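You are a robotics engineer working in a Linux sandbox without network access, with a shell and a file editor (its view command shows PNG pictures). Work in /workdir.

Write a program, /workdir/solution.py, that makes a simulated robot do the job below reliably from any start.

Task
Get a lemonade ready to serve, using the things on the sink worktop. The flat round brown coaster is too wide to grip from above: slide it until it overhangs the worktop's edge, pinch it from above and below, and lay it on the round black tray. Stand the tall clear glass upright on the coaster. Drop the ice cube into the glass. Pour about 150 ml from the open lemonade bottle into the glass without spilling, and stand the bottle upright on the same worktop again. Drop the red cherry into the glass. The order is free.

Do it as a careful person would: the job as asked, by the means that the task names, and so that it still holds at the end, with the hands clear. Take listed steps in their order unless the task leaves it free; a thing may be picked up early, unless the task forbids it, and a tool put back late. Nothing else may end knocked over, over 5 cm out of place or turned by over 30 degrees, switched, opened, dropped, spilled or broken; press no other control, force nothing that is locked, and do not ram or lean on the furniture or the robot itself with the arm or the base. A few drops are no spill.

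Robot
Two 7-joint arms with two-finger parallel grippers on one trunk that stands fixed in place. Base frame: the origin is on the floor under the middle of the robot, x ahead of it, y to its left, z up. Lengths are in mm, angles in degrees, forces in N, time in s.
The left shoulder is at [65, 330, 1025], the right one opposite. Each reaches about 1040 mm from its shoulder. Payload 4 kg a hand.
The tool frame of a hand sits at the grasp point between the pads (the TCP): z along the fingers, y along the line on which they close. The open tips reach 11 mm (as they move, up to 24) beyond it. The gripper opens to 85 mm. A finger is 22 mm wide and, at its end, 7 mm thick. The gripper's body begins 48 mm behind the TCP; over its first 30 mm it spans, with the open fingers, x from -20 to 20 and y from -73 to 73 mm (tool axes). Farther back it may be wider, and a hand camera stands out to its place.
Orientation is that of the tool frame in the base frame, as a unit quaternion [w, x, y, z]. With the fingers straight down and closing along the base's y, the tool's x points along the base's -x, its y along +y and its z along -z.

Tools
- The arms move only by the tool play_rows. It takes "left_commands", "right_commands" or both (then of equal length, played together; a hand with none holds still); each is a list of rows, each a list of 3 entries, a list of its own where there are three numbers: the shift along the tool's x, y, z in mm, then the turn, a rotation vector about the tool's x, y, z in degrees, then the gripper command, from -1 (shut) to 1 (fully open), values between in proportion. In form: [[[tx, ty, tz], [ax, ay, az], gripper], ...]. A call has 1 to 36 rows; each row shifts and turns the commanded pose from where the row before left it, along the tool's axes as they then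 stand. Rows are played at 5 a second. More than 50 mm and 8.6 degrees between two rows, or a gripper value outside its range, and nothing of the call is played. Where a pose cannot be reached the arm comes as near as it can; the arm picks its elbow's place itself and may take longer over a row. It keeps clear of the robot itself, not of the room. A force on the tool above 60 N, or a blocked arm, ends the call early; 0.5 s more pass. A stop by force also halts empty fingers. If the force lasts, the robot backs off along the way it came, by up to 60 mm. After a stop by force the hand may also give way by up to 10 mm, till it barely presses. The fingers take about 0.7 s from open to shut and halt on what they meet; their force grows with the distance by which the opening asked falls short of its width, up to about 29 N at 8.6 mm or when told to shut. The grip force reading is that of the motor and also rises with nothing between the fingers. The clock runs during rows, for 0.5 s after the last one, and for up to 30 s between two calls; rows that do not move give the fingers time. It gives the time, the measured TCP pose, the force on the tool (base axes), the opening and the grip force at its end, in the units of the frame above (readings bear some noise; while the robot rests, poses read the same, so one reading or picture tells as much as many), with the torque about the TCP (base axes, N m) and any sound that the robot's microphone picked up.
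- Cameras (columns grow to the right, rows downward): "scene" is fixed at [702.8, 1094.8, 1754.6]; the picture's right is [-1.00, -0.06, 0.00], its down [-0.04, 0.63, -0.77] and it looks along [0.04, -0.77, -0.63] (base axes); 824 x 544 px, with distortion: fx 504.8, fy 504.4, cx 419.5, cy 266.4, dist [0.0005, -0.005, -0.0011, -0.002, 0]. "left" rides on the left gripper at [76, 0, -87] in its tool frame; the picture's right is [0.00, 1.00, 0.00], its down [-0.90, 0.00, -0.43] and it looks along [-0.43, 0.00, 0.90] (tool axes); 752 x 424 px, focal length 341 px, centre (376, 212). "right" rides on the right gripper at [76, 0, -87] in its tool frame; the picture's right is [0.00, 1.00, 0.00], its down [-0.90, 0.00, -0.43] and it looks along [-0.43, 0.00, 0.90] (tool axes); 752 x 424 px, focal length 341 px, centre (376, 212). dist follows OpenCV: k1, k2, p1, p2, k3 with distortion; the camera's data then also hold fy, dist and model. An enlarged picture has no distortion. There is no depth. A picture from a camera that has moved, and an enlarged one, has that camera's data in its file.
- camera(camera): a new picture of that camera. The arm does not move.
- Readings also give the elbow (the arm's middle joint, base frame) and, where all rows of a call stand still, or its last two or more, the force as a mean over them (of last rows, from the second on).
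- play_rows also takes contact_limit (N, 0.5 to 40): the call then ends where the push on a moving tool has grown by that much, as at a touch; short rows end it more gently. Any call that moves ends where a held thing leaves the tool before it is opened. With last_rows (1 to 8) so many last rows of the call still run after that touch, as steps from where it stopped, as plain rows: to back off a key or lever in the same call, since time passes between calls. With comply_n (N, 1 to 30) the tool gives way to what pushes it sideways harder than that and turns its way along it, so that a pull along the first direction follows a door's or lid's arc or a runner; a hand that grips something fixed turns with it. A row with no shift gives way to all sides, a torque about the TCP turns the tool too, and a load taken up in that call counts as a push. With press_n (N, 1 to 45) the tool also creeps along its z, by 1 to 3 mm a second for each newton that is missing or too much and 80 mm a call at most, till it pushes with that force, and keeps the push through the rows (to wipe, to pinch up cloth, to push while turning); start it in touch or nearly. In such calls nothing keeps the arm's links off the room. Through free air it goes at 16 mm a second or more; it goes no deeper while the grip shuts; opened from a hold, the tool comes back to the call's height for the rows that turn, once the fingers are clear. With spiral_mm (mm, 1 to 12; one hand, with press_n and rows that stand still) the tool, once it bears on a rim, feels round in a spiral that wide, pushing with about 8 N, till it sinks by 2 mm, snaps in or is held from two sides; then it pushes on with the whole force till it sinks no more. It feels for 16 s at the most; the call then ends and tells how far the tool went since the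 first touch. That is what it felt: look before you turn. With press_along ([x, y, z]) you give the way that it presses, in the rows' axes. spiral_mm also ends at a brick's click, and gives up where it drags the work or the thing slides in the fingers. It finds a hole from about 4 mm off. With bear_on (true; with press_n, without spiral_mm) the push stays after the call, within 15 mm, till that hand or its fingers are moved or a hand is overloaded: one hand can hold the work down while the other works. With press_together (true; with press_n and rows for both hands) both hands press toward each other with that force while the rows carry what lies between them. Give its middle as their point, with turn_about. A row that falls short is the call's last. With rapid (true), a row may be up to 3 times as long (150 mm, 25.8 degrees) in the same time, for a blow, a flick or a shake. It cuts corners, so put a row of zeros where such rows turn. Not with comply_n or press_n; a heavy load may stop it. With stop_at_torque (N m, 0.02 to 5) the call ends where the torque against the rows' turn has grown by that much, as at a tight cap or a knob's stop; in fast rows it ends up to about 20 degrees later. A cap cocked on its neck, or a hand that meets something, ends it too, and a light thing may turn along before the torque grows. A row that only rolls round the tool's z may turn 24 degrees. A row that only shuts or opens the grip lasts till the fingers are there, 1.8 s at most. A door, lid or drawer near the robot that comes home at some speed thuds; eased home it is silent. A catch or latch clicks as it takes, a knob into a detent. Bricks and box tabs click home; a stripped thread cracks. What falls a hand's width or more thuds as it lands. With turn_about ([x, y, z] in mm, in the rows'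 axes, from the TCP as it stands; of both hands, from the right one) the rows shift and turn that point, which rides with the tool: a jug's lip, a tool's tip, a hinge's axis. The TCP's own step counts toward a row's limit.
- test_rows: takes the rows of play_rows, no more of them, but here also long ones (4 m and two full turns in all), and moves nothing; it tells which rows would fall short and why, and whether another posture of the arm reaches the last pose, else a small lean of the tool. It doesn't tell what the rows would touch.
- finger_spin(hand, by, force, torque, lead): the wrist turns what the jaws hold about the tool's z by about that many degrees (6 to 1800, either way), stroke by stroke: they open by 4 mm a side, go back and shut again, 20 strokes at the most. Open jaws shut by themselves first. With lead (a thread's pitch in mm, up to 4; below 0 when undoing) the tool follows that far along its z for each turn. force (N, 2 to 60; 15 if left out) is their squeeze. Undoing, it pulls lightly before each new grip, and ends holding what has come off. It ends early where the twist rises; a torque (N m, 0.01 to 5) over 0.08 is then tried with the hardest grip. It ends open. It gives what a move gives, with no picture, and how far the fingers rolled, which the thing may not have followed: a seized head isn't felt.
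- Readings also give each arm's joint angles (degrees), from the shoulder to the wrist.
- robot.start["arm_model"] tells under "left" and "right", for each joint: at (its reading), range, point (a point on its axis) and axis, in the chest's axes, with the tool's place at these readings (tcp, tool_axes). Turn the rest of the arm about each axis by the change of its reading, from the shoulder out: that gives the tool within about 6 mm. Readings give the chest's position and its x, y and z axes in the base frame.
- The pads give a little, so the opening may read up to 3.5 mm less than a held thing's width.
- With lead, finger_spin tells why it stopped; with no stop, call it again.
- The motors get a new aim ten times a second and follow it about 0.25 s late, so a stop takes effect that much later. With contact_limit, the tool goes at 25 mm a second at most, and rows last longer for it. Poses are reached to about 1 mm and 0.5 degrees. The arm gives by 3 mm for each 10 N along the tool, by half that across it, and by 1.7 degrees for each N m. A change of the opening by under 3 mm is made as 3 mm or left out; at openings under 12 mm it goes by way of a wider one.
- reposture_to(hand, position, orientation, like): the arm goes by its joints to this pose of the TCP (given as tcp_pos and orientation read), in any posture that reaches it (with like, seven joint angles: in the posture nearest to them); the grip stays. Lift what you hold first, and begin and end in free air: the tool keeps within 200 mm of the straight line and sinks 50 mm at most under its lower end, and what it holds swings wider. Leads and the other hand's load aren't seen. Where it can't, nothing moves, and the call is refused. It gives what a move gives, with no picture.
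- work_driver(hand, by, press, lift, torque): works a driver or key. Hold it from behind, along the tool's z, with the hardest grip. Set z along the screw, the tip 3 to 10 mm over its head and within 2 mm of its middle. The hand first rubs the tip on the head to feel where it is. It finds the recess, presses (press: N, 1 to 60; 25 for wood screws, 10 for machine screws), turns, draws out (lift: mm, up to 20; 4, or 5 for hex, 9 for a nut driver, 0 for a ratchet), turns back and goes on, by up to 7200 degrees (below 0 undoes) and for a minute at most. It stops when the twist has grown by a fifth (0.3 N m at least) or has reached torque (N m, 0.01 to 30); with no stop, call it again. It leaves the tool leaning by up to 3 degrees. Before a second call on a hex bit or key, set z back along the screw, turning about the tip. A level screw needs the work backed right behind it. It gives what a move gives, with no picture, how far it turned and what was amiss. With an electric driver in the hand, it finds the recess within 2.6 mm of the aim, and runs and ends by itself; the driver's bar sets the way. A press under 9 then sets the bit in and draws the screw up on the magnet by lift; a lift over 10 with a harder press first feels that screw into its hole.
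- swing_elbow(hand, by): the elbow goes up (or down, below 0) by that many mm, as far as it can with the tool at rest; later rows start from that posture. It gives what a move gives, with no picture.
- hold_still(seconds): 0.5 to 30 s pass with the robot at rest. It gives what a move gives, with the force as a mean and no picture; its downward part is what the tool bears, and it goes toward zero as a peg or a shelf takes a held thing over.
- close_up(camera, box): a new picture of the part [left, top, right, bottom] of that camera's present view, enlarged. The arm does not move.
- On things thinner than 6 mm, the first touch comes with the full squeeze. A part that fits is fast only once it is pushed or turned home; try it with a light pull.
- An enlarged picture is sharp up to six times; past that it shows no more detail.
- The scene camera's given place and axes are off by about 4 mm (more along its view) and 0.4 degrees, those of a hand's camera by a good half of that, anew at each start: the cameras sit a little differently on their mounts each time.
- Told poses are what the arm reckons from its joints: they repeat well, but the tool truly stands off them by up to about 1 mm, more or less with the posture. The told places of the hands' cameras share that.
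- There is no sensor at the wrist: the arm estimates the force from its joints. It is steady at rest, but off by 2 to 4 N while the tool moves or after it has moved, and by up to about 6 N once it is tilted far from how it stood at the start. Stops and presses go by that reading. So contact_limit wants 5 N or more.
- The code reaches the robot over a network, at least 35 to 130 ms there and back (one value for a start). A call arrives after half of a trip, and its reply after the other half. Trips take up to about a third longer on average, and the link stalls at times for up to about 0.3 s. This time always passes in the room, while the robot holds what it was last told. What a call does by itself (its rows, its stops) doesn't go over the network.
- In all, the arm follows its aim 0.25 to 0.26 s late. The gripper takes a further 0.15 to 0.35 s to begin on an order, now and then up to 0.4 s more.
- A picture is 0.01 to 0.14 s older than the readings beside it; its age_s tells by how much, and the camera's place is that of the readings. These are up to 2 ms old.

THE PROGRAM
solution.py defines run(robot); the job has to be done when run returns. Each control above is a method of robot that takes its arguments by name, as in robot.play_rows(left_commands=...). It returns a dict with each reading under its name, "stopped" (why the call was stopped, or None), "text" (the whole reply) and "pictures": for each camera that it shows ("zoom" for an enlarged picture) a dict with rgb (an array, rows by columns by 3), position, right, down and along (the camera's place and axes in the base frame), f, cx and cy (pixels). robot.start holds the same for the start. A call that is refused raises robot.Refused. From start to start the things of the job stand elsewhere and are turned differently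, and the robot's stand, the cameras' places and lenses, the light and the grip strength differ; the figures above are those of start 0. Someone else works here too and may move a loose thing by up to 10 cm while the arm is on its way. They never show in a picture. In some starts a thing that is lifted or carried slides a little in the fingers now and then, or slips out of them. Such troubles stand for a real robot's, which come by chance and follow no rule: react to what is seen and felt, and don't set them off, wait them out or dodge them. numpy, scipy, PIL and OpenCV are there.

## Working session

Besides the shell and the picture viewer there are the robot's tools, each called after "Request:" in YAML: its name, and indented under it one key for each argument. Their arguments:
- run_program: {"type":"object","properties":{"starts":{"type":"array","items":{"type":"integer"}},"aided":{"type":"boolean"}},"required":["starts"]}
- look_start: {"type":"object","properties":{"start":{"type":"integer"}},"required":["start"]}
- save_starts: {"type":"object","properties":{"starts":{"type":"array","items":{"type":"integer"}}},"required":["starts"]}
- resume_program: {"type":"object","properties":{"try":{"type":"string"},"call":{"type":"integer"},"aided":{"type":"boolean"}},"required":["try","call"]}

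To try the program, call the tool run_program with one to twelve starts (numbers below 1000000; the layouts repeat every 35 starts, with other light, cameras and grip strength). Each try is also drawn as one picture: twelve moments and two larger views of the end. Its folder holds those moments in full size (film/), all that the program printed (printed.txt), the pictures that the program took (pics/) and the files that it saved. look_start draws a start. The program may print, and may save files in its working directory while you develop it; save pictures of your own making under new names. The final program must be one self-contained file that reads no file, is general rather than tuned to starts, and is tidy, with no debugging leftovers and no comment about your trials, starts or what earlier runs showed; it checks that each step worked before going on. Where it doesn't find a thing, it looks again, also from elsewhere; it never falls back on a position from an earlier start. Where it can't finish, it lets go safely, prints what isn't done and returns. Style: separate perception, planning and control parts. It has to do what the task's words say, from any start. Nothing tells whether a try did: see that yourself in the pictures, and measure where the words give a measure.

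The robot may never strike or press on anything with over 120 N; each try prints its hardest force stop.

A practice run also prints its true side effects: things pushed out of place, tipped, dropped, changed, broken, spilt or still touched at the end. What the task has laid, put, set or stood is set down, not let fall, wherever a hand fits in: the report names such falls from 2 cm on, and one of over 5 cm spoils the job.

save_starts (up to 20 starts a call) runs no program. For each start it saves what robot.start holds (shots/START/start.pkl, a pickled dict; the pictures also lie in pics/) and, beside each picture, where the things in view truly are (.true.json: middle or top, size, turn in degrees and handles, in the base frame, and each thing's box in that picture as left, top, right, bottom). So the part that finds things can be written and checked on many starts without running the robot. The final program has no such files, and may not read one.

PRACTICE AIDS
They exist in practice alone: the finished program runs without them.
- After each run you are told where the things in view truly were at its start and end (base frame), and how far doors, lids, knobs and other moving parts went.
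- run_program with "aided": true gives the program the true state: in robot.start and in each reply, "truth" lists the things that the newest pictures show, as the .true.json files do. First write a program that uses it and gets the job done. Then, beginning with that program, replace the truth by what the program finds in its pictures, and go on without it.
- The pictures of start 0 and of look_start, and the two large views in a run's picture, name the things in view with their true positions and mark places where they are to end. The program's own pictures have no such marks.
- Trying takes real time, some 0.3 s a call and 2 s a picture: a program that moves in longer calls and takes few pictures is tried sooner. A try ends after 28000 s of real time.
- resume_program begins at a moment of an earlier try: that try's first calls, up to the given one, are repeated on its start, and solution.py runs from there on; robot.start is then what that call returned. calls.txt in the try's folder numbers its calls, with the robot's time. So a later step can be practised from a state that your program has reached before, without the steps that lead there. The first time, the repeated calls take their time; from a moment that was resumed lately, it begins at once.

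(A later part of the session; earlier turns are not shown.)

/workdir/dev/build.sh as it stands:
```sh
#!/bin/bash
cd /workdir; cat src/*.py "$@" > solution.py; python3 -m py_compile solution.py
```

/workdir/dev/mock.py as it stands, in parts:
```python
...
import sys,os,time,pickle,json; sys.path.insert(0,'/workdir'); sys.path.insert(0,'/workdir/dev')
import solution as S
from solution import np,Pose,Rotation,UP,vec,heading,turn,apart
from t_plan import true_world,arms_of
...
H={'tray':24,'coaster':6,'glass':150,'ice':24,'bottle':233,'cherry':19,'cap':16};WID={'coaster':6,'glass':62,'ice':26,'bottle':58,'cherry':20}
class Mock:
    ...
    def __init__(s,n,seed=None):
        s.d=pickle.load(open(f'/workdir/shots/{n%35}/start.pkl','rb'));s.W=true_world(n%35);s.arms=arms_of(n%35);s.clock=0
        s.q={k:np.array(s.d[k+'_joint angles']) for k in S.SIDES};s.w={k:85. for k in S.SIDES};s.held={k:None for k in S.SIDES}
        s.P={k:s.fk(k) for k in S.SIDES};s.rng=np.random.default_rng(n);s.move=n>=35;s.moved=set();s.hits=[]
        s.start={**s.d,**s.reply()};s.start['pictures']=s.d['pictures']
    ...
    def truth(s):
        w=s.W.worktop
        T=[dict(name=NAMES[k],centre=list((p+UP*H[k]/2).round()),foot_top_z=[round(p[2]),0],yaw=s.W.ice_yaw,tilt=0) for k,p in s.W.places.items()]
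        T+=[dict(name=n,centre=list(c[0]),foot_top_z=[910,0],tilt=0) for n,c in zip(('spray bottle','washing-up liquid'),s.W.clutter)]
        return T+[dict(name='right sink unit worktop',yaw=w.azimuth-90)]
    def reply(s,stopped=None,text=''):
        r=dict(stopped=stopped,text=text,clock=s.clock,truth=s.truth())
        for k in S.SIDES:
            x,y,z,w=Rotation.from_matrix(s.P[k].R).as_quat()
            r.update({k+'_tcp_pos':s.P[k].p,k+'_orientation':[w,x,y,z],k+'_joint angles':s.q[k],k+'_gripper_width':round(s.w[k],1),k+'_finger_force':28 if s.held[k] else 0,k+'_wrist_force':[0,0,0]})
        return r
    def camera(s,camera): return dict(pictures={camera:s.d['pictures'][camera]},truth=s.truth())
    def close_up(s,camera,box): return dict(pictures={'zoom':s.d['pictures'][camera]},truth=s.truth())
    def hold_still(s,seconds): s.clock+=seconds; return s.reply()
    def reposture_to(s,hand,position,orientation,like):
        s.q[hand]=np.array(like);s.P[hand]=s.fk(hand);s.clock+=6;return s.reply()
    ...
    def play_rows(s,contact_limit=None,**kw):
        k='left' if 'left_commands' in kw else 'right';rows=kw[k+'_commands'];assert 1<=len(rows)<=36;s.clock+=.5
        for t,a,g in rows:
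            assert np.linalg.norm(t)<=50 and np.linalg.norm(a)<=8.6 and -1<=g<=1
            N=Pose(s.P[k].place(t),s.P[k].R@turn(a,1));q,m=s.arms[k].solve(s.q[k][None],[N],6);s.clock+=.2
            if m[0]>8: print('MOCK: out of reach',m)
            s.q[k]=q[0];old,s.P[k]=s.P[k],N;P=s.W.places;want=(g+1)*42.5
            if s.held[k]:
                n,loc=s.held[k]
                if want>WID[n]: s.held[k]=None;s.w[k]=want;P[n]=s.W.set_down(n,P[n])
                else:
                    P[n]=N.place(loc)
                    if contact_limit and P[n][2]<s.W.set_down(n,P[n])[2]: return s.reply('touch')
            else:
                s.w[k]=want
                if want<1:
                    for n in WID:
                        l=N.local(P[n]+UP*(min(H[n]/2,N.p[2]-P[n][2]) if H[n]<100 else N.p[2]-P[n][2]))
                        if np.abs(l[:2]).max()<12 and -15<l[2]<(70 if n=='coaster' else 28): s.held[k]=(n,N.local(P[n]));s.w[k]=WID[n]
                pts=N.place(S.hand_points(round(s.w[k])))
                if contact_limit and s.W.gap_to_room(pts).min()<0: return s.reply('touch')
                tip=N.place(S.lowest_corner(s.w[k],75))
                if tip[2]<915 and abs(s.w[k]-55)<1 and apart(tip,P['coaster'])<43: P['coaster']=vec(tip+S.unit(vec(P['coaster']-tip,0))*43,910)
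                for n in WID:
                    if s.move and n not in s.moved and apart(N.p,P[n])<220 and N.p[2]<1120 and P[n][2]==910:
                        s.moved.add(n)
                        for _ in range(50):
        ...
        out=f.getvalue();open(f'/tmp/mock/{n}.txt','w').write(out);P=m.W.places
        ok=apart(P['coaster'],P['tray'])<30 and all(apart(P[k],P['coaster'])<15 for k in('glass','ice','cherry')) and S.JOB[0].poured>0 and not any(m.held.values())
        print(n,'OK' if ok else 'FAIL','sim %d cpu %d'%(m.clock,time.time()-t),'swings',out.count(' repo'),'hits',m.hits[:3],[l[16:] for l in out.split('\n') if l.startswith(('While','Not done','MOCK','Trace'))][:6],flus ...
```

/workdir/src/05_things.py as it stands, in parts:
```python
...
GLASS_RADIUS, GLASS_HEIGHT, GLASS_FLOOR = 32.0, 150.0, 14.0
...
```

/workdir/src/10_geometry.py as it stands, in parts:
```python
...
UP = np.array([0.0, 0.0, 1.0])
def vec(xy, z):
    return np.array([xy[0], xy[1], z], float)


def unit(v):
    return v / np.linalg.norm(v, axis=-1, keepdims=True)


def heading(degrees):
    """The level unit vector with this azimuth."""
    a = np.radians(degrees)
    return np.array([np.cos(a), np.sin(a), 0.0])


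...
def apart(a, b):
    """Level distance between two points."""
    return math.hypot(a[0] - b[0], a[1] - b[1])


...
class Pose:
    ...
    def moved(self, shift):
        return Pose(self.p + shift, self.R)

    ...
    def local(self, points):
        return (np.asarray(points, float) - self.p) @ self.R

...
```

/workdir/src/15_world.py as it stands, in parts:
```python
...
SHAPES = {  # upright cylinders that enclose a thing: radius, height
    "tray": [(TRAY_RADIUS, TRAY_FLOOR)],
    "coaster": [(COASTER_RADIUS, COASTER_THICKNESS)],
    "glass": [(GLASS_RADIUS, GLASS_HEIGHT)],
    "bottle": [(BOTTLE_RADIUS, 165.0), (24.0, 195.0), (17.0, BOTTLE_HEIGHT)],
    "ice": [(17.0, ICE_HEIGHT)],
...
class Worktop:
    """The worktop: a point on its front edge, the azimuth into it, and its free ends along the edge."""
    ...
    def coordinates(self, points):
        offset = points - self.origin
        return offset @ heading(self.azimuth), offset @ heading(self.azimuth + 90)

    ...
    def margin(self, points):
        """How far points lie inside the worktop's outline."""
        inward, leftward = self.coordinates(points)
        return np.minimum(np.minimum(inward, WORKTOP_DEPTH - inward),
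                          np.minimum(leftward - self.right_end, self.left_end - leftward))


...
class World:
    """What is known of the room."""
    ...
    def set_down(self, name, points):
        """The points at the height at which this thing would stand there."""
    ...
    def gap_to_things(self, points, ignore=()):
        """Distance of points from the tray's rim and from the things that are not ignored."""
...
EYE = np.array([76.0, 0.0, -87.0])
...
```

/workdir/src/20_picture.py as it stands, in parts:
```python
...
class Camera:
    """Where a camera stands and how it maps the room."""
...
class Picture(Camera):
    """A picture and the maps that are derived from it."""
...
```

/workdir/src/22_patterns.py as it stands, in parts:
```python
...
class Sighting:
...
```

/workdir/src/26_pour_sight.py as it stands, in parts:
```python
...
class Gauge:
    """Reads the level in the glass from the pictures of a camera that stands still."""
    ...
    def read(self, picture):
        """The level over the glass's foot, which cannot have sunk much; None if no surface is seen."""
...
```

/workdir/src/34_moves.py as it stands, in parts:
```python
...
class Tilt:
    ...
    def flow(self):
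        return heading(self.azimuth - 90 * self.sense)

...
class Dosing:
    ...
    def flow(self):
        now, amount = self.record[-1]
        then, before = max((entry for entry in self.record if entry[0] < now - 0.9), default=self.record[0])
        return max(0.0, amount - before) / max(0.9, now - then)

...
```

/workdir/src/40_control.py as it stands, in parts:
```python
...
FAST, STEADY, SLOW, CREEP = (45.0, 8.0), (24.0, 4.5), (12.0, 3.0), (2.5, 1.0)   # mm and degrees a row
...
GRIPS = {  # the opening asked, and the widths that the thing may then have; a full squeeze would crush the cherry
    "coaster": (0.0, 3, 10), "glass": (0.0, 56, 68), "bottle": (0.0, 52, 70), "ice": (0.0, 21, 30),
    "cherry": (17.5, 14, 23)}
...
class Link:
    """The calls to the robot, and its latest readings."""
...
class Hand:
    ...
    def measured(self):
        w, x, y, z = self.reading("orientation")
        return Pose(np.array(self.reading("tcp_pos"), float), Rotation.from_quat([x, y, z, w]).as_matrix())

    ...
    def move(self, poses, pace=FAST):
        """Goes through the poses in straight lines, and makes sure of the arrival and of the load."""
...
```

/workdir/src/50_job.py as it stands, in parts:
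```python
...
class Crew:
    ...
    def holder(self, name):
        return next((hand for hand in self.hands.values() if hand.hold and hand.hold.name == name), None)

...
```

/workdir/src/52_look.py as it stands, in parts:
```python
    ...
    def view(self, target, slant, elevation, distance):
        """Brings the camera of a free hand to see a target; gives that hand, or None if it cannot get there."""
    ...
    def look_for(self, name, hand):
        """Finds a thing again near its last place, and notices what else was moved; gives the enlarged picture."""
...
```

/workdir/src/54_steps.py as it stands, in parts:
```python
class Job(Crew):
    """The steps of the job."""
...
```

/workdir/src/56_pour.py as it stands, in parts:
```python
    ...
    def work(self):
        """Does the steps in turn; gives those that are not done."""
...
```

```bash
            pouring.serve()
        finally:
            self.poured = max(self.poured, pouring.amount)
            if hand.has("bottle"):
                pouring.tip_to(0.0)

    def stand_bottle(self):
        self.stand(self.holder("bottle"), self.world.places["bottle"])

    # ---- the whole job ----

    def steps(self):
        """What is to be done, the things that it needs, how to tell that it is done, and how to do it."""
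        return [("lay the coaster on the tray", ("coaster",), lambda: self.lies("coaster", "tray", 110),
                 self.lay_coaster),
                ("stand the glass on the coaster", ("coaster", "glass"), lambda: self.lies("glass", "coaster", 14),
                 self.stand_glass),
                ("drop the ice into the glass", ("glass", "ice"), lambda: self.lies("ice", "glass", GLASS_RADIUS),
                 lambda: self.drop("ice")),
                ("drop the cherry into the glass", ("glass", "cherry"),
                 lambda: self.lies("cherry", "glass", GLASS_RADIUS), lambda: self.drop("cherry")),
                ("pour the lemonade", ("glass", "bottle"), lambda: self.poured > SERVING - 15, self.pour),
                ("stand the bottle on the worktop", ("bottle",),
                 lambda: "bottle" in self.world.places and not self.holder("bottle"), self.stand_bottle)]

    def lies(self, name, base, within):
        return not self.holder(name) and self.world.rests_on(name, base, within)

    def recover(self, trouble):
        """Finds again what has slipped from a hand or gone out of sight; tells whether that worked."""
        lost = [trouble.name] if isinstance(trouble, Lost) else []
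        for hand in self.hands.values():
            if hand.hold and not hand.has(hand.hold.name):
                name, below = hand.hold.name, hand.pose.place(hand.hold.foot)
                self.world = self.world.with_place(name, self.world.set_down(name, below))
                hand.open_to(WIDTHS[name] + 25)
                lost.append(name)
        return all(self.relocate(name) for name in lost)

    def attempt(self, what, needs, is_done, do):
        for _ in range(8):
            if is_done():
                return True
            try:
                for name in needs:
                    self.place_of(name)
                do()
            except Trouble as trouble:
                print(f"While trying to {what}: {trouble}.")
                if not self.recover(trouble):
                    break
        return is_done()

    def let_go(self):
        """Sets down whatever is still held: where it was taken, or else straight below the hand."""
        for hand in self.hands.values():
            with suppress(Trouble):
                if hand.hold:
                    self.stand(hand, self.place_of(hand.hold.name))
            with suppress(Trouble):
                if hand.hold and hand.feel(hand.pose.at_height(self.world.worktop.height)):
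                    hand.open_to(OPEN)
                    hand.move([hand.pose.backed(85)], STEADY)

    def work(self):
        """Does the steps in turn; gives those that are not done."""
        steps = self.steps()
        try:
            self.survey()
        except Lost as trouble:
            print(f"The worktop was not found: {trouble}.")
            return [what for what, *_ in steps]
        for index, step in enumerate(steps):
            if not self.attempt(*step):
                self.let_go()
                if index < 2:
                    break
        return [what for what, _, is_done, _ in steps if not is_done()]


def run(robot):
    undone = Job(robot).work()
    print("Not done: " + "; ".join(undone) + "." if undone else "The lemonade is ready.")
E
cat > src/53_pouring.py <<'E'


class Pouring:
    """One hand tips the bottle while the other one's camera watches the bottle's neck and the level."""

    RESTING, STEEPEST = 60.0, Tilt.ANGLES[-1]    # degrees

    def __init__(self, hand, watcher, tilt, glass, displaced):
        self.hand, self.watcher, self.tilt, self.glass, self.displaced = hand, watcher, tilt, glass, displaced
        self.angle, self.amount, self.gauge = 0.0, 0.0, None

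    def tip_to(self, angle, pace=STEADY):
        poses, self.angle = self.tilt.poses(self.angle, angle), angle
        self.hand.move(poses, pace)

    def follow_neck(self, picture, sideways):
        """Notices it if the bottle has slid in the fingers."""
        hold = self.hand.hold
        found = find_neck(picture, self.hand.measured, hold, sideways)
        if found.score > 0.4 and np.linalg.norm(found.place) > 3:
            self.hand.hold = replace(hold, foot=hold.point(found.place))
            self.tilt = replace(self.tilt, hold=self.hand.hold)

    def look(self):
        return self.watcher.picture(self.glass + corners((-45, 45), (-45, 45), (0, GLASS_HEIGHT + 65)))

    def measure(self):
        """Reads the amount in the glass; tells whether a surface was seen."""
        picture = self.look()
        self.follow_neck(picture, 0)
        level = self.gauge.read(picture)
        if level is not None:
            self.amount = max(0.0, volume_up_to(level) - self.displaced)
        return level is not None

    def stream(self):
        """Tips the bottle step by step until enough is in the glass, or the level cannot be followed."""
        dosing, blind = Dosing(self.hand.link.clock, self.amount), 0
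        while not dosing.is_enough() and blind < 3 and self.angle < self.STEEPEST:
            if not blind:
                self.tip_to(self.angle + dosing.step(), CREEP)
            if self.measure():
                dosing.note(self.hand.link.clock, self.amount)
                blind = 0
            elif self.amount > 0 or self.angle > 92:
                blind += 1

    def serve(self):
        for angle in (0.0, 45.0):
            self.tip_to(angle)
            self.follow_neck(self.watcher.picture(self.tilt.lip(angle) + corners(*[(-75, 75)] * 3)), 20)
        self.tip_to(self.RESTING, SLOW)
        self.gauge, begin = Gauge(self.look(), self.glass), self.RESTING
        for _ in range(3):
            self.tip_to(begin, SLOW)
            self.stream()
            begin = self.angle - 3
            self.tip_to(self.RESTING)
            self.hand.link.call("hold_still", seconds=1.5)
            if self.measure() and self.amount > SERVING - 10:
                return
E
python3 - <<'E'
def sub(f,a,b):
    s=open(f).read(); assert a in s,(f,a); open(f,'w').write(s.replace(a,b,1))
sub('/workdir/src/00_head.py','from dataclasses','from contextlib import suppress\nfrom dataclasses')
sub('/workdir/src/05_things.py','SERVING = 150.0    # ml\n','SERVING = 150.0                              # ml\nDISPLACES = {"ice": 7.0, "cherry": 2.0}      # ml\n')
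sub('/workdir/src/54_steps.py','self.poured, self.gauge = 0.0, None','self.poured = 0.0')
E
dev/build.sh; cat > dev/t_scene.py <<'E'
import sys;sys.path.insert(0,'dev')
from t_pat import *
def hand_pic(d,side):
    w,x,y,z=d[side+'_orientation'];pose=Pose(np.array(d[side+'_tcp_pos']),Rotation.from_quat([x,y,z,w]).as_matrix())
    fingers=[finger_parts(85.,s) for s in (1,-1)]
    hid=[np.vstack(pair) for parts in fingers for pair in zip(parts,parts[1:3])]+[np.vstack([parts[2],parts[2]-UP*25]) for parts in fingers]
    return Picture(d['pictures'][side],[pose.place(x) for x in hid])
for n in map(int,sys.argv[1:]):
    d=pickle.load(open(f'/workdir/shots/{n}/start.pkl','rb'));T=true_world(n);t=time.time();out=[]
    S=Picture(d['pictures']['scene'])
    for P in ([S],[S]+[hand_pic(d,s) for s in SIDES]):
        W=find_room(P)
        out.append('NONE' if W is None else 'tray %s az %.1f edge %.0f ends %.0f %.0f'%(np.round(W.places['tray']-T.places['tray']),W.worktop.azimuth-T.worktop.azimuth,T.worktop.coordinates(W.worktop.origin)[0],W.worktop.right_end,W.worktop.left_end))
    print(n,' | '.join(out),'%.0fs'%(time.time()-t),flush=True)
E
export OMP_NUM_THREADS=1 OPENBLAS_NUM_THREADS=1; (python3 dev/t_scene.py $(seq 0 2 34) > /tmp/a.txt & python3 dev/t_scene.py $(seq 1 2 34) >/tmp/b.txt; wait); sort -n /tmp/a.txt /tmp/b.txt
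```

```text
0 tray [0. 3. 0.] az -0.0 edge 1 ends -553 661 | tray [0. 3. 0.] az 0.2 edge -2 ends -553 661 3s
1 tray [ -6. -12.   0.] az 0.0 edge -5 ends -541 649 | tray [-4. -7.  0.] az 0.0 edge -1 ends -547 657 5s
2 tray [-1.  1.  0.] az -0.4 edge -1 ends -547 655 | tray [-2. -1.  0.] az -0.2 edge -2 ends -551 657 6s
3 tray [ 4. -2.  0.] az -0.5 edge 5 ends -549 657 | tray [ 3. -1.  0.] az -0.2 edge 2 ends -549 655 5s
4 tray [5. 7. 0.] az -15.0 edge 49 ends -799 235 | tray [2. 5. 0.] az 0.3 edge -2 ends -551 659 4s
5 tray [-4. 11.  0.] az -0.7 edge -2 ends -559 669 | tray [-3.  5.  0.] az 0.2 edge -2 ends -553 675 4s
6 tray [ 5. 10.  0.] az -0.2 edge 5 ends -555 669 | tray [4. 9. 0.] az 0.3 edge 0 ends -555 669 4s
7 tray [ 1. -6.  0.] az -0.3 edge 3 ends -551 655 | tray [ 1. -5.  0.] az -0.1 edge 0 ends -551 655 4s
8 tray [ 1. -3.  0.] az -0.4 edge -0 ends -553 663 | tray [ 0. -1.  0.] az -0.1 edge 0 ends -553 661 4s
9 tray [-3.  7.  0.] az 0.0 edge -4 ends -559 665 | tray [-3.  3.  0.] az -0.0 edge -2 ends -555 663 4s
10 tray [11. 35.  0.] az 0.1 edge -15 ends -571 675 | tray [10. 31.  0.] az 0.0 edge -0 ends -567 677 4s
11 tray [-4. -8.  0.] az -0.4 edge -2 ends -551 655 | tray [-3. -9.  0.] az -0.2 edge -3 ends -549 665 4s
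12 tray [ 9. -1.  0.] az -0.2 edge -157 ends -551 799 | tray [ 9. -0.  0.] az 0.0 edge -3 ends -549 649 3s
13 tray [ -9. -17.   0.] az -0.2 edge -10 ends -569 667 | tray [3. 0. 0.] az -0.0 edge 3 ends -583 665 3s
14 tray [1. 8. 0.] az -0.0 edge -4 ends -557 651 | tray [-2.  6.  0.] az -0.1 edge -1 ends -555 667 4s
15 tray [6. 1. 0.] az 0.3 edge 5 ends -799 799 | tray [5. 1. 0.] az -0.3 edge 1 ends -799 799 4s
16 tray [-3. -4.  0.] az 0.1 edge -1 ends -549 647 | tray [-1. -4.  0.] az 0.1 edge -0 ends -549 647 4s
17 tray [6. 2. 0.] az -0.2 edge 8 ends -549 657 | tray [6. 1. 0.] az 0.5 edge 1 ends -547 657 4s
18 tray [-4. -4.  0.] az -0.1 edge -3 ends -549 657 | tray [-4. -1.  0.] az 0.0 edge -2 ends -553 667 3s
19 tray [-0. -5.  0.] az -0.2 edge 1 ends -555 655 | tray [-1. -5.  0.] az -0.0 edge 1 ends -555 655 4s
20 tray [ 2. -6.  0.] az -0.1 edge 4 ends -549 657 | tray [-1. -3.  0.] az 0.2 edge -3 ends -547 655 4s
21 tray [-0. 14.  0.] az -0.1 edge -1 ends -543 651 | tray [-5. 12.  0.] az -0.1 edge -1 ends -545 653 4s
22 tray [-1.  4.  0.] az -0.0 edge -0 ends -553 667 | tray [-1.  3.  0.] az -0.3 edge 1 ends -553 667 4s
23 tray [ -6. -13.   0.] az -0.3 edge -3 ends -549 655 | tray [ -4. -13.   0.] az -0.4 edge 1 ends -549 657 4s
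24 tray [-5.  0.  0.] az 0.1 edge -4 ends -551 657 | tray [-3.  0.  0.] az -0.2 edge -1 ends -551 659 3s
25 tray [ 1. 13.  0.] az 0.1 edge 1 ends -557 675 | tray [ 0. 12.  0.] az -0.1 edge 0 ends -559 679 4s
26 tray [7. 3. 0.] az -0.2 edge -4 ends -557 667 | tray [ 4. -1.  0.] az 0.1 edge 2 ends -551 671 3s
27 tray [ 3. 24.  0.] az -0.5 edge 2 ends -559 675 | tray [ 0. -1.  0.] az -0.1 edge 0 ends -535 711 3s
28 tray [-13.  -3.   0.] az -0.4 edge -13 ends -551 661 | tray [-13.  -3.   0.] az -0.8 edge -10 ends -551 665 4s
29 tray [ 2. -8.  0.] az -0.2 edge 3 ends -553 643 | tray [ 1. -0.  0.] az -0.1 edge 1 ends -561 637 4s
30 tray [-2. -5.  0.] az -0.2 edge 2 ends -545 653 | tray [-2. -6.  0.] az 0.2 edge -2 ends -545 653 4s
31 tray [  3. -12.   0.] az -0.2 edge -0 ends -559 665 | tray [ 2. -4.  0.] az 0.0 edge -0 ends -567 655 4s
32 tray [-10.  -5.   0.] az 5.4 edge 33 ends -799 659 | tray [-6. -3.  0.] az 0.1 edge -3 ends -563 661 5s
33 tray [-7.  4.  0.] az -0.0 edge -11 ends -549 657 | tray [-3.  2.  0.] az -0.2 edge -2 ends -543 659 5s
34 tray [-2.  9.  0.] az -0.1 edge -2 ends -551 665 | tray [-3.  9.  0.] az 0.5 edge 1 ends -551 663 5s
```

```bash
cd /workdir; cat > dev/log.py <<'E'


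# ---------------- dev tail: logging and dataset (perception is the real one) ----------------
import os, pickle, time, traceback
NAMES={'tray':'round tray','coaster':'coaster','glass':'tall glass','ice':'ice cube','bottle':'lemonade bottle','cherry':'cocktail cherry','cap':'lid','spray':'spray bottle','soap':'washing-up liquid','top':'right sink unit worktop'}
TRUE={};LOG=[];T0=time.time();CUR={'tag':'survey'};JOB=[None];EXTRA=[]
def note_truth(reply):
    for t in reply.get('truth',[]):
        for k,v in NAMES.items():
            if t['name']==v:
                if k!='top' and k in TRUE and np.linalg.norm(np.array(t['centre'])-TRUE[k]['centre'])>4 and not (JOB[0] and JOB[0].holder(k)):
                    print('      truth: %s %s -> %s tilt %s'%(k,TRUE[k]['centre'],t['centre'],t['tilt']))
                TRUE[k]=t
def true_foot(k):
    t=TRUE[k]; return vec(t['centre'],t['foot_top_z'][0] if k!='coaster' else t['centre'][2]-3)
def err(k): return np.round(JOB[0].world.places[k]-true_foot(k)).astype(int).tolist() if k in TRUE else np.round(JOB[0].world.places[k]).tolist()
_call=Link.call
def call(self,tool,**kw):
    t=time.time()
    try: r=_call(self,tool,**kw)
    except Trouble as e:
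        print('   REFUSED',tool,e); raise
    note_truth(r); dt=time.time()-t
    if tool in('play_rows','reposture_to','hold_still'):
        side='left' if ('left_commands' in kw or kw.get('hand')=='left') else 'right';k=side+'_'
        rows=kw.get(k+'commands',[])
        extra=[l for l in r['text'].split('\n') if not l.startswith(('left_','right_','chest','clock','stops so far')) and 'joints allow' not in l]
        print(f"{time.time()-T0:5.0f}r {dt:4.1f} {r['clock']:6.1f} {side[0]} {tool[:4]}{len(rows):3d}",[round(x) for x in r[k+'tcp_pos']],'F',[round(x) for x in r[k+'wrist_force']],'w',r[k+'gripper_width'],round(r[k+'finger_force'],1),'q',[round(x) for x in r[k+'joint angles']],(r['stopped'] or '')[:110],str(extra or '')[:150])
    elif tool=='test_rows':
        if 'fall short' in r['text']: print('   test_rows:',r['text'][:200])
    else:
        p=next(iter(r['pictures'].values()));J=JOB[0]
        LOG.append(dict(tag=CUR['tag'],tool=tool,camera=kw['camera'],position=np.array(p['position']),f=p['f'],cx=p['cx'],truth={k:dict(v) for k,v in TRUE.items()},shown=[t['name'] for t in r.get('truth',[])],clock=self.clock,
            hands={s:(h.measured.p,h.measured.R,h.width,h.hold.name if h.hold else None,h.posture) for s,h in J.hands.items()},eyes={s:h.eye for s,h in J.hands.items()},
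            holds={s:(h.hold.foot,h.hold.upright) for s,h in J.hands.items() if h.hold},places=dict(J.world.places) if J.world else {},real=dt,**CUR.get('more',{})))
        print(f"{time.time()-T0:5.0f}r {dt:4.1f}        pic {len(LOG)-1} {tool} {kw['camera']} {CUR['tag']}")
    return r
Link.call=call
def wrap_(owner,name):
    def deco(f):
        old=getattr(owner,name) if owner else globals()[name]
        new=lambda *a,**k: f(old,*a,**k)
        setattr(owner,name,new) if owner else globals().__setitem__(name,new)
    return deco
@wrap_(None,'sightings')
def _(old,world,name,*a):
    F=old(world,name,*a);S=sorted(F,key=lambda s:-s.score);CUR['s_'+name]=' '.join('%.2f'%s.score for s in S[:1]+[s for s in S if apart(s.place,S[0].place)>15][:1]);return F
@wrap_(Crew,'look_for')
def _(old,self,name,hand):
    st=[f.name for f in traceback.extract_stack() if f.name not in('_','<lambda>','shift_of')];CUR['tag']=st[-1]+':'+name;was=dict(self.world.places)
    try: return old(self,name,hand)
    finally: print('      look',len(LOG)-2,CUR['tag'],CUR.get('s_'+name),'err',err(name),*['MOVED %s %s err %s'%(k,np.round(v-was[k]),err(k)) for k,v in self.world.places.items() if apart(v,was[k])>15])
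@wrap_(Crew,'tour')
def _(old,self,views): CUR['tag']='survey'; return old(self,views)
@wrap_(Crew,'survey')
def _(old,self):
    old(self);w=self.world.worktop
    print('      survey',*['%s %s %s;'%(k,CUR.get('s_'+k,''),err(k)) for k in self.world.places],'top',np.round(w.origin),round(w.azimuth,1),w.right_end,w.left_end,'clutter',[np.round(w.coordinates(c[0])).tolist() for c in self.world.clutter],'eyes',[np.round(h.eye-EYE,1).tolist() for h in self.hands.values()])
@wrap_(None,'novelty')
def _(old,*a): v=old(*a);print('      novelty %.1f'%v);return v
@wrap_(None,'find_neck')
def _(old,picture,pose,hold,sideways):
    s=old(picture,pose,hold,sideways);CUR['neck']='neck %.2f %s'%(s.score,np.round(s.place))
    if sideways: print('      ',len(LOG)-1,CUR['neck'])
    return s
@wrap_(Pouring,'look')
def _(old,self): CUR['tag']='level';CUR['more']=dict(angle=self.angle,glass=self.glass);return old(self)
@wrap_(Pouring,'serve')
def _(old,self): CUR['tag']='neck';CUR['pouring']=self;return old(self)
@wrap_(Gauge,'scores')
def _(old,self,picture,H):
    a,b=old(self,picture,H);c=a+.5*b;k=c.argmax();CUR['lev']='level %.1f (%.2f %.2f) 2nd %.2f ring %.1f'%(H[k],a[k],b[k],c[abs(H-H[k])>7].max(initial=0),H[a.argmax()]);return a,b
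@wrap_(Pouring,'measure')
def _(old,self):
    r=old(self);print('      pour',len(LOG)-1,'t %.1f angle %.1f amount %.0f'%(self.hand.link.clock,self.angle,self.amount),r,CUR.get('lev'),CUR.get('neck'));return r
def run(robot):
    note_truth(robot.start)
    JOB[0]=job=Job(robot)
    try: print('UNDONE',job.work());[f(job) for f in EXTRA]
    except Exception: traceback.print_exc(file=__import__('sys').stdout)
    pickle.dump(LOG,open('log.pkl','wb'))
E
cat > dev/truth.py <<'E'
# ---- mock only: truth instead of perception ----
def true_room():
    az=TRUE['top']['yaw']+90; tray=true_foot('tray'); return World(Worktop(vec(tray,910)-heading(az)*242,az,-550,655),{'tray':tray})
def find_room(pictures): return true_room()
def find_clutter(world,pictures): return replace(world,clutter=[(true_foot(k),60.,280.) for k in('spray','soap')])
def sightings(world,name,pictures,centre,reach):
    p=true_foot(name)+np.r_[np.random.normal(0,1,2),0]
    hidden=name in('ice','cherry') and apart(p,true_foot('glass'))<30
    return [Sighting(.0 if apart(p,centre)>reach or hidden else .8,p,int(round(TRUE['ice']['yaw']%90/7.5))%12)]
def novelty(*a): return 9.
def find_neck(*a): return Sighting(.8,np.zeros(3))
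def find_eye(p): return EYE
def _read(self,picture):
    v=JOB[0].link.robot.seen_volume()
    return None if v<5 else GLASS_FLOOR+(v+9)/2.47+np.random.normal(0,.5)
Gauge.read=_read
_P=Picture.__init__
def _init(self,data,hidden=()): Camera.__init__(self,data);self.free=np.ones((424,752),np.float32)
Picture.__init__=_init
E
python3 - <<'E'
s=open('/workdir/dev/mock.py').read()
s=s.replace("s.moved=set();s.hits=[]","s.moved=set();s.hits=[];s.vol=0.;s.tilt=0.;s.a0=s.rng.uniform(74,87);s.k=s.rng.uniform(.8,4);s.y=s.rng.uniform(15,30);s.t=0.;s.hist=[(0,0.)];s.tilts=[(0,0.)];s.slip=n>=70")
s=s.replace("    def reply(s,","""    def flow(s):
        while s.t<s.clock:
            s.t+=.05
            if s.tilts[-1][0]<s.t-1 and s.tilts[-1][1]<60: continue
            a=np.interp(s.t-.25,*zip(*s.tilts[-60:]));s.vol+=.05*s.k*max(0,a-s.a0-s.vol/s.y)**2;s.hist.append((s.t,s.vol))
    def seen_volume(s): s.flow();v=np.interp(s.clock-.3,*zip(*s.hist));s.clock+=.3;return v
    def reply(s,""")
s=s.replace("def camera(s,camera): return dict(pictures={camera:s.d['pictures'][camera]},truth=s.truth())","def camera(s,camera): s.clock+=.2;return dict(s.reply(),pictures={camera:s.d['pictures'][camera]})")
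s=s.replace("def close_up(s,camera,box): return dict(pictures={'zoom':s.d['pictures'][camera]},truth=s.truth())","def close_up(s,camera,box): s.clock+=.2;return dict(s.reply(),pictures={'zoom':s.d['pictures'][camera]})")
s=s.replace("        r=dict(stopped=stopped,","        s.flow();r=dict(stopped=stopped,")
s=s.replace("assert 1<=len(rows)<=36;s.clock+=.5\n","assert 1<=len(rows)<=36;s.clock+=.1\n        s.tilts.append((s.clock,s.tilts[-1][1]))\n")
s=s.replace("                n,loc=s.held[k]\n","""                n,loc,up=s.held[k]
                if n=='bottle': s.tilts.append((s.clock,np.degrees(np.arccos(min(1,(N.R@up)[2])))))
                if s.slip and n in('ice','cherry','coaster') and n+'slip' not in s.moved and s.rng.random()<.12 and N.p[2]>960:
                    s.moved.add(n+'slip');c=s.W.set_down(n,P[n]+np.r_[s.rng.normal(0,15,2),0]);r=S.SHAPES[n][0][0]
                    if s.W.worktop.margin(c)>15 and s.W.gap_to_things(c,(n,'coaster'))>r: P[n]=c;s.held[k]=None;s.w[k]=want;return s.reply('thing left')
""")
s=s.replace("s.held[k]=(n,N.local(P[n]))","s.held[k]=(n,N.local(P[n]),N.R[2])").replace("if want<1:","if want<18:").replace("return s.reply()\nif __name__","s.clock+=.5\n        return s.reply()\nif __name__")
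s=s.replace("S.JOB[0].poured>0","abs(m.vol-150)<15").replace("'sim %d cpu %d'%(m.clock,time.time()-t)","'sim %d cpu %d vol %d'%(m.clock,time.time()-t,m.vol)").replace("'Not done','MOCK'","'MOCK'")
s=s.replace("import solution as S\nfrom solution import","import importlib.util\nsrc=''.join(open(f).read() for f in sorted(__import__('glob').glob('/workdir/src/*.py'))+['/workdir/dev/log.py','/workdir/dev/truth.py']);fn='/tmp/mock_%d.py'%os.getpid();open(fn,'w').write(src)\nspec=importlib.util.spec_from_file_location('solution',fn);S=importlib.util.module_from_spec(spec);sys.modules['solution']=S;spec.loader.exec_module(S)\nfrom solution import")
open('/workdir/dev/mock.py','w').write(s)
E
export OMP_NUM_THREADS=1 OPENBLAS_NUM_THREADS=1; python3 dev/mock.py 0 4; tail -20 /tmp/mock/0.txt | cut -c1-150
```

```text
0 OK sim 236 cpu 10 vol 150 swings 3 hits [] []
4 OK sim 262 cpu 18 vol 154 swings 9 hits [] []
   10r  0.0        pic 87 close_up right level
      pour 87 t 210.1 angle 93.0 amount 138 True None None
   10r  0.0  211.2 l play  1 [825, 188, 1108] F [0, 0, 0] w 58 28 q [36, 44, 38, 102, 2, -51, 66]  ['']
   10r  0.0        pic 88 close_up right level
      pour 88 t 211.4 angle 93.5 amount 145 True None None
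   10r  0.0  214.5 l play 11 [821, 177, 1049] F [0, 0, 0] w 58 28 q [27, 44, 23, 102, 3, -48, 43]  ['']
   10r  0.0  216.0 r hold  0 [598, -42, 1114] F [0, 0, 0] w 85.0 0 q [33, 25, 7, 132, 3, -68, -4]  ['']
   10r  0.0        pic 89 close_up right level
      pour 89 t 216.2 angle 60.0 amount 148 True None None
   10r  0.1  220.5 l play 17 [815, 161, 1063] F [0, 0, 0] w 58 28 q [2, 39, -8, 98, 20, -35, -9]  ['']
   10r  0.1  225.7 r play 23 [289, -658, 1270] F [0, 0, 0] w 85.0 0 q [-65, 1, -10, 68, 0, 91, 0]  ['']
   11r  0.1  229.9 l play 18 [767, 586, 1058] F [0, 0, 0] w 58 28 q [-14, 36, 9, 104, 4, -39, -8]  ['']
   11r  0.0  230.7 l play  1 [767, 586, 1038] F [0, 0, 0] w 58 28 q [-14, 38, 9, 105, 3, -42, -7]  ['']
   11r  0.0  233.2 l play 18 [767, 586, 1009] F [0, 0, 0] w 58 28 q [-14, 42, 9, 106, 3, -46, -7] touch ['']
   11r  0.0  234.0 l play  1 [767, 586, 1009] F [0, 0, 0] w 85.0 0 q [-14, 42, 9, 106, 3, -46, -7]  ['']
   11r  0.0  236.4 l play  9 [647, 542, 1101] F [0, 0, 0] w 85.0 0 q [-13, 19, 9, 125, 3, -43, -5]  ['']
   11r  0.0        pic 90 camera left stand:bottle
   11r  0.0        pic 91 close_up left stand:bottle
      look 90 stand:bottle None err [1, -1, 0]
UNDONE []
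```

```bash
cd /workdir; cat > dev/exp3.py <<'E'
N=int(os.getcwd().split('start')[-1]) if 'start' in os.getcwd() else 0
ORDER=[0,2,3,5,8,10,12,13,15,26,27,32]
K=ORDER.index(N) if N in ORDER else 0
GRIPS['cherry']=([17.5,18.5,16.5,19.,18.,17.][K%6],13,23);print('cherry opening',GRIPS['cherry'])
def side_look(job):
    h=job.view(job.world.places['glass']+UP*75,0,25,320);job.link.call('hold_still',seconds=3);job.look_for('glass',h)
if N in(2,13):
    @wrap_(Job,'steps')
    def _(old,self):
        s=old(self);w=lambda t:(*t[:3],lambda:(t[3](),side_look(self)))
        return s[:2]+[s[4],w(s[5]),w(s[2]),w(s[3])]
@wrap_(Job,'shift_of')
def _(old,self,name,hand):
    r=old(self,name,hand)
    if name=='glass' and hand.hold and hand.hold.name=='ice':
        p=hand.pose;hand.move([p.moved(unit(vec(p.R[:,2],0))*75-UP*15)],SLOW);hand.move([p],STEADY)
        after=self.look_for('glass',hand);print('      control:');novelty(r[1],after,self.world.places['glass'])
    return r
Job.make_sure_of_drop=lambda self,name: print('      would make sure')
E
dev/build.sh dev/log.py dev/exp3.py; export OMP_NUM_THREADS=1 OPENBLAS_NUM_THREADS=1; (python3 dev/mock.py 2 3 5 8 10 > /tmp/a.txt & python3 dev/mock.py 12 13 15 26 27 32 > /tmp/b.txt; wait); cat /tmp/a.txt /tmp/b.txt
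```

```text
2 OK sim 230 cpu 16 vol 146 swings 5 hits [] []
3 OK sim 209 cpu 15 vol 148 swings 3 hits [] []
5 OK sim 252 cpu 15 vol 146 swings 7 hits [] []
8 OK sim 243 cpu 11 vol 144 swings 6 hits [] []
10 OK sim 259 cpu 14 vol 148 swings 5 hits [] ['lay the coaster on the tray: the glass was in the way.']
12 OK sim 232 cpu 17 vol 149 swings 6 hits [] ['ch [11.05793423]']
13 OK sim 248 cpu 13 vol 152 swings 5 hits [] []
15 OK sim 265 cpu 16 vol 158 swings 7 hits [] ['lay the coaster on the tray: no way was found to take the coaster.']
26 OK sim 301 cpu 40 vol 146 swings 7 hits [] ['lay the coaster on the tray: the coaster is not in sight.', 'lay the coaster on the tray: no way was found to take the coaster.']
27 OK sim 314 cpu 14 vol 152 swings 8 hits [] ['lay the coaster on the tray: the coaster is not in sight.']
32 OK sim 255 cpu 10 vol 156 swings 8 hits [] []
```

```bash
cd /workdir; for n in 15 27; do grep -v ' pic ' /tmp/mock/$n.txt | grep -B14 -A3 '^While' | cut -c10-150 | head -40; echo; done; grep -B3 -A3 MOCK /tmp/mock/12.txt | cut -c10-150
```

```text
vey tray  [0, 0, 0]; bottle  [2, 2, 0]; coaster  [-2, 1, 0]; cherry  [1, -1, 0]; cap  [0, 2, 0]; glass  [1, -1, 0]; ice  [-1, 1, 0]; top [478
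.0   37.0 r play  2 [425, -543, 1270] F [0, 0, 0] w 55.0 0 q [58, -41, 71, 83, -2, 72, 52]  ['']
.0   43.0 r repo  0 [566, -322, 1270] F [0, 0, 0] w 55.0 0 q [2, 21, 1, 40, 0, 104, -1]  ['']
.0   44.6 r play  5 [646, -320, 1064] F [0, 0, 0] w 55.0 0 q [1, 27, 1, 69, 0, 69, -1]  ['']
k 189 approach:coaster None err [-2, 1, 0]
.0   46.4 r play  4 [707, -320, 994] F [0, 0, 0] w 55.0 0 q [1, 38, 1, 64, 0, 63, -1]  ['']
k 191 approach:coaster None err [-1, 0, 0]
.0   49.4 r play 10 [778, -321, 944] F [0, 0, 0] w 55.0 0 q [1, 51, 1, 48, -1, 66, 0]  ['']
.0   50.5 r play  9 [778, -321, 932] F [0, 0, 0] w 55.0 0 q [1, 51, 1, 49, -1, 65, 0] touch ['']
.0   51.3 r play  1 [778, -321, 933] F [0, 0, 0] w 55.0 0 q [1, 51, 1, 49, -1, 65, 0]  ['']
th: coaster [np.float64(711.0), np.float64(-321.0), np.float64(913.0)] -> [np.float64(555.0), np.float64(-363.0), np.float64(913.0)] tilt 0
.1   55.9 r play 20 [541, -321, 933] F [0, 0, 0] w 55.0 0 q [1, 21, 0, 106, 0, 39, -1]  ['']
.0   58.3 r play  9 [499, -321, 1043] F [0, 0, 0] w 55.0 0 q [1, 8, 0, 100, 0, 57, -1]  ['']
k 193 draw_coaster_to_edge:coaster None err [0, 0, 0] MOVED coaster [ 62. -43.   0.] err [0, 0, 0]
ing to lay the coaster on the tray: no way was found to take the coaster.
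.0   59.7 r play  2 [492, -363, 1064] F [0, 0, 0] w 55.0 0 q [-3, 7, 2, 98, -2, 60, 7]  ['']
k 195 approach:coaster None err [0, -1, 0]
.0   61.5 r play  4 [552, -364, 994] F [0, 0, 0] w 55.0 0 q [-3, 18, 2, 97, -3, 50, 7]  ['']

.0   28.6 r play  2 [381, -230, 1205] F [0, 0, 0] w 85.0 0 q [-8, -34, -23, 120, 4, 39, -20]  ['']
.0   30.4 r play  4 [425, -393, 1205] F [0, 0, 0] w 85.0 0 q [50, -40, 52, 111, 1, 48, 38]  ['']
vey tray  [0, 0, 0]; bottle  [0, 0, 0]; coaster  [0, 1, 0]; cherry  [2, 0, 0]; cap  [-1, 1, 0]; glass  [1, 1, 0]; ice  [0, -2, 0]; top [478. 
.0   32.8 r play  7 [654, -256, 1064] F [0, 0, 0] w 55.0 0 q [41, 41, 70, 67, -43, 81, 20]  ['']
k 402 approach:coaster None err [3, 0, 0]
.0   34.6 r play  4 [717, -257, 994] F [0, 0, 0] w 55.0 0 q [33, 50, 65, 61, -49, 77, 20]  ['']
k 404 approach:coaster None err [-1, 2, 0]
.0   37.6 r play 10 [783, -255, 944] F [0, 0, 0] w 55.0 0 q [25, 60, 62, 45, -53, 79, 14]  ['']
.0   38.7 r play  9 [783, -255, 932] F [0, 0, 0] w 55.0 0 q [25, 61, 61, 47, -54, 77, 15] touch ['']
.0   39.5 r play  1 [783, -255, 933] F [0, 0, 0] w 55.0 0 q [25, 61, 61, 47, -54, 77, 15]  ['']
th: coaster [np.float64(717.0), np.float64(-257.0), np.float64(913.0)] -> [np.float64(621.0), np.float64(-297.0), np.float64(913.0)] tilt 0
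.1   44.3 r play 21 [541, -255, 933] F [0, 0, 0] w 55.0 0 q [57, 36, 72, 106, -47, 54, 33]  ['']
.0   46.7 r play  9 [499, -255, 1043] F [0, 0, 0] w 55.0 0 q [73, 26, 88, 100, -32, 66, 22]  ['']
k 406 draw_coaster_to_edge:coaster None err [-128, 42, 0]
ing to lay the coaster on the tray: the coaster is not in sight.
.0   48.9 r play  6 [499, -255, 1270] F [0, 0, 0] w 85.0 0 q [59, 22, 86, 56, -29, 106, 12]  ['']
.0   54.9 r repo  0 [231, -255, 1270] F [0, 0, 0] w 85.0 0 q [72, -32, -12, 100, 38, 102, -71]  ['']
.0   56.3 r play  4 [231, -255, 1095] F [0, 0, 0] w 85.0 0 q [72, -35, -16, 133, 35, 79, -92]  ['']

k 47 approach:bottle None err [0, 0, 0]
.0  157.2 l play  9 [709, 437, 1010] F [0, 0, 0] w 85.0 0 q [20, 48, 12, 113, -55, -71, 11]  ['']
.0  158.0 l play  1 [709, 437, 1010] F [0, 0, 0] w 58 28 q [20, 48, 12, 113, -55, -71, 11]  ['']
 of reach [11.05793423]
.0  161.6 r play 15 [529, -48, 1114] F [0, 0, 0] w 85.0 0 q [-84, -38, -123, 127, 125, 48, -175]  ['']
ows: would fall short
.0  163.0 r play  4 [529, -48, 1270] F [0, 0, 0] w 85.0 0 q [-67, -19, -108, 114, 107, 42, -136]  ['']
```

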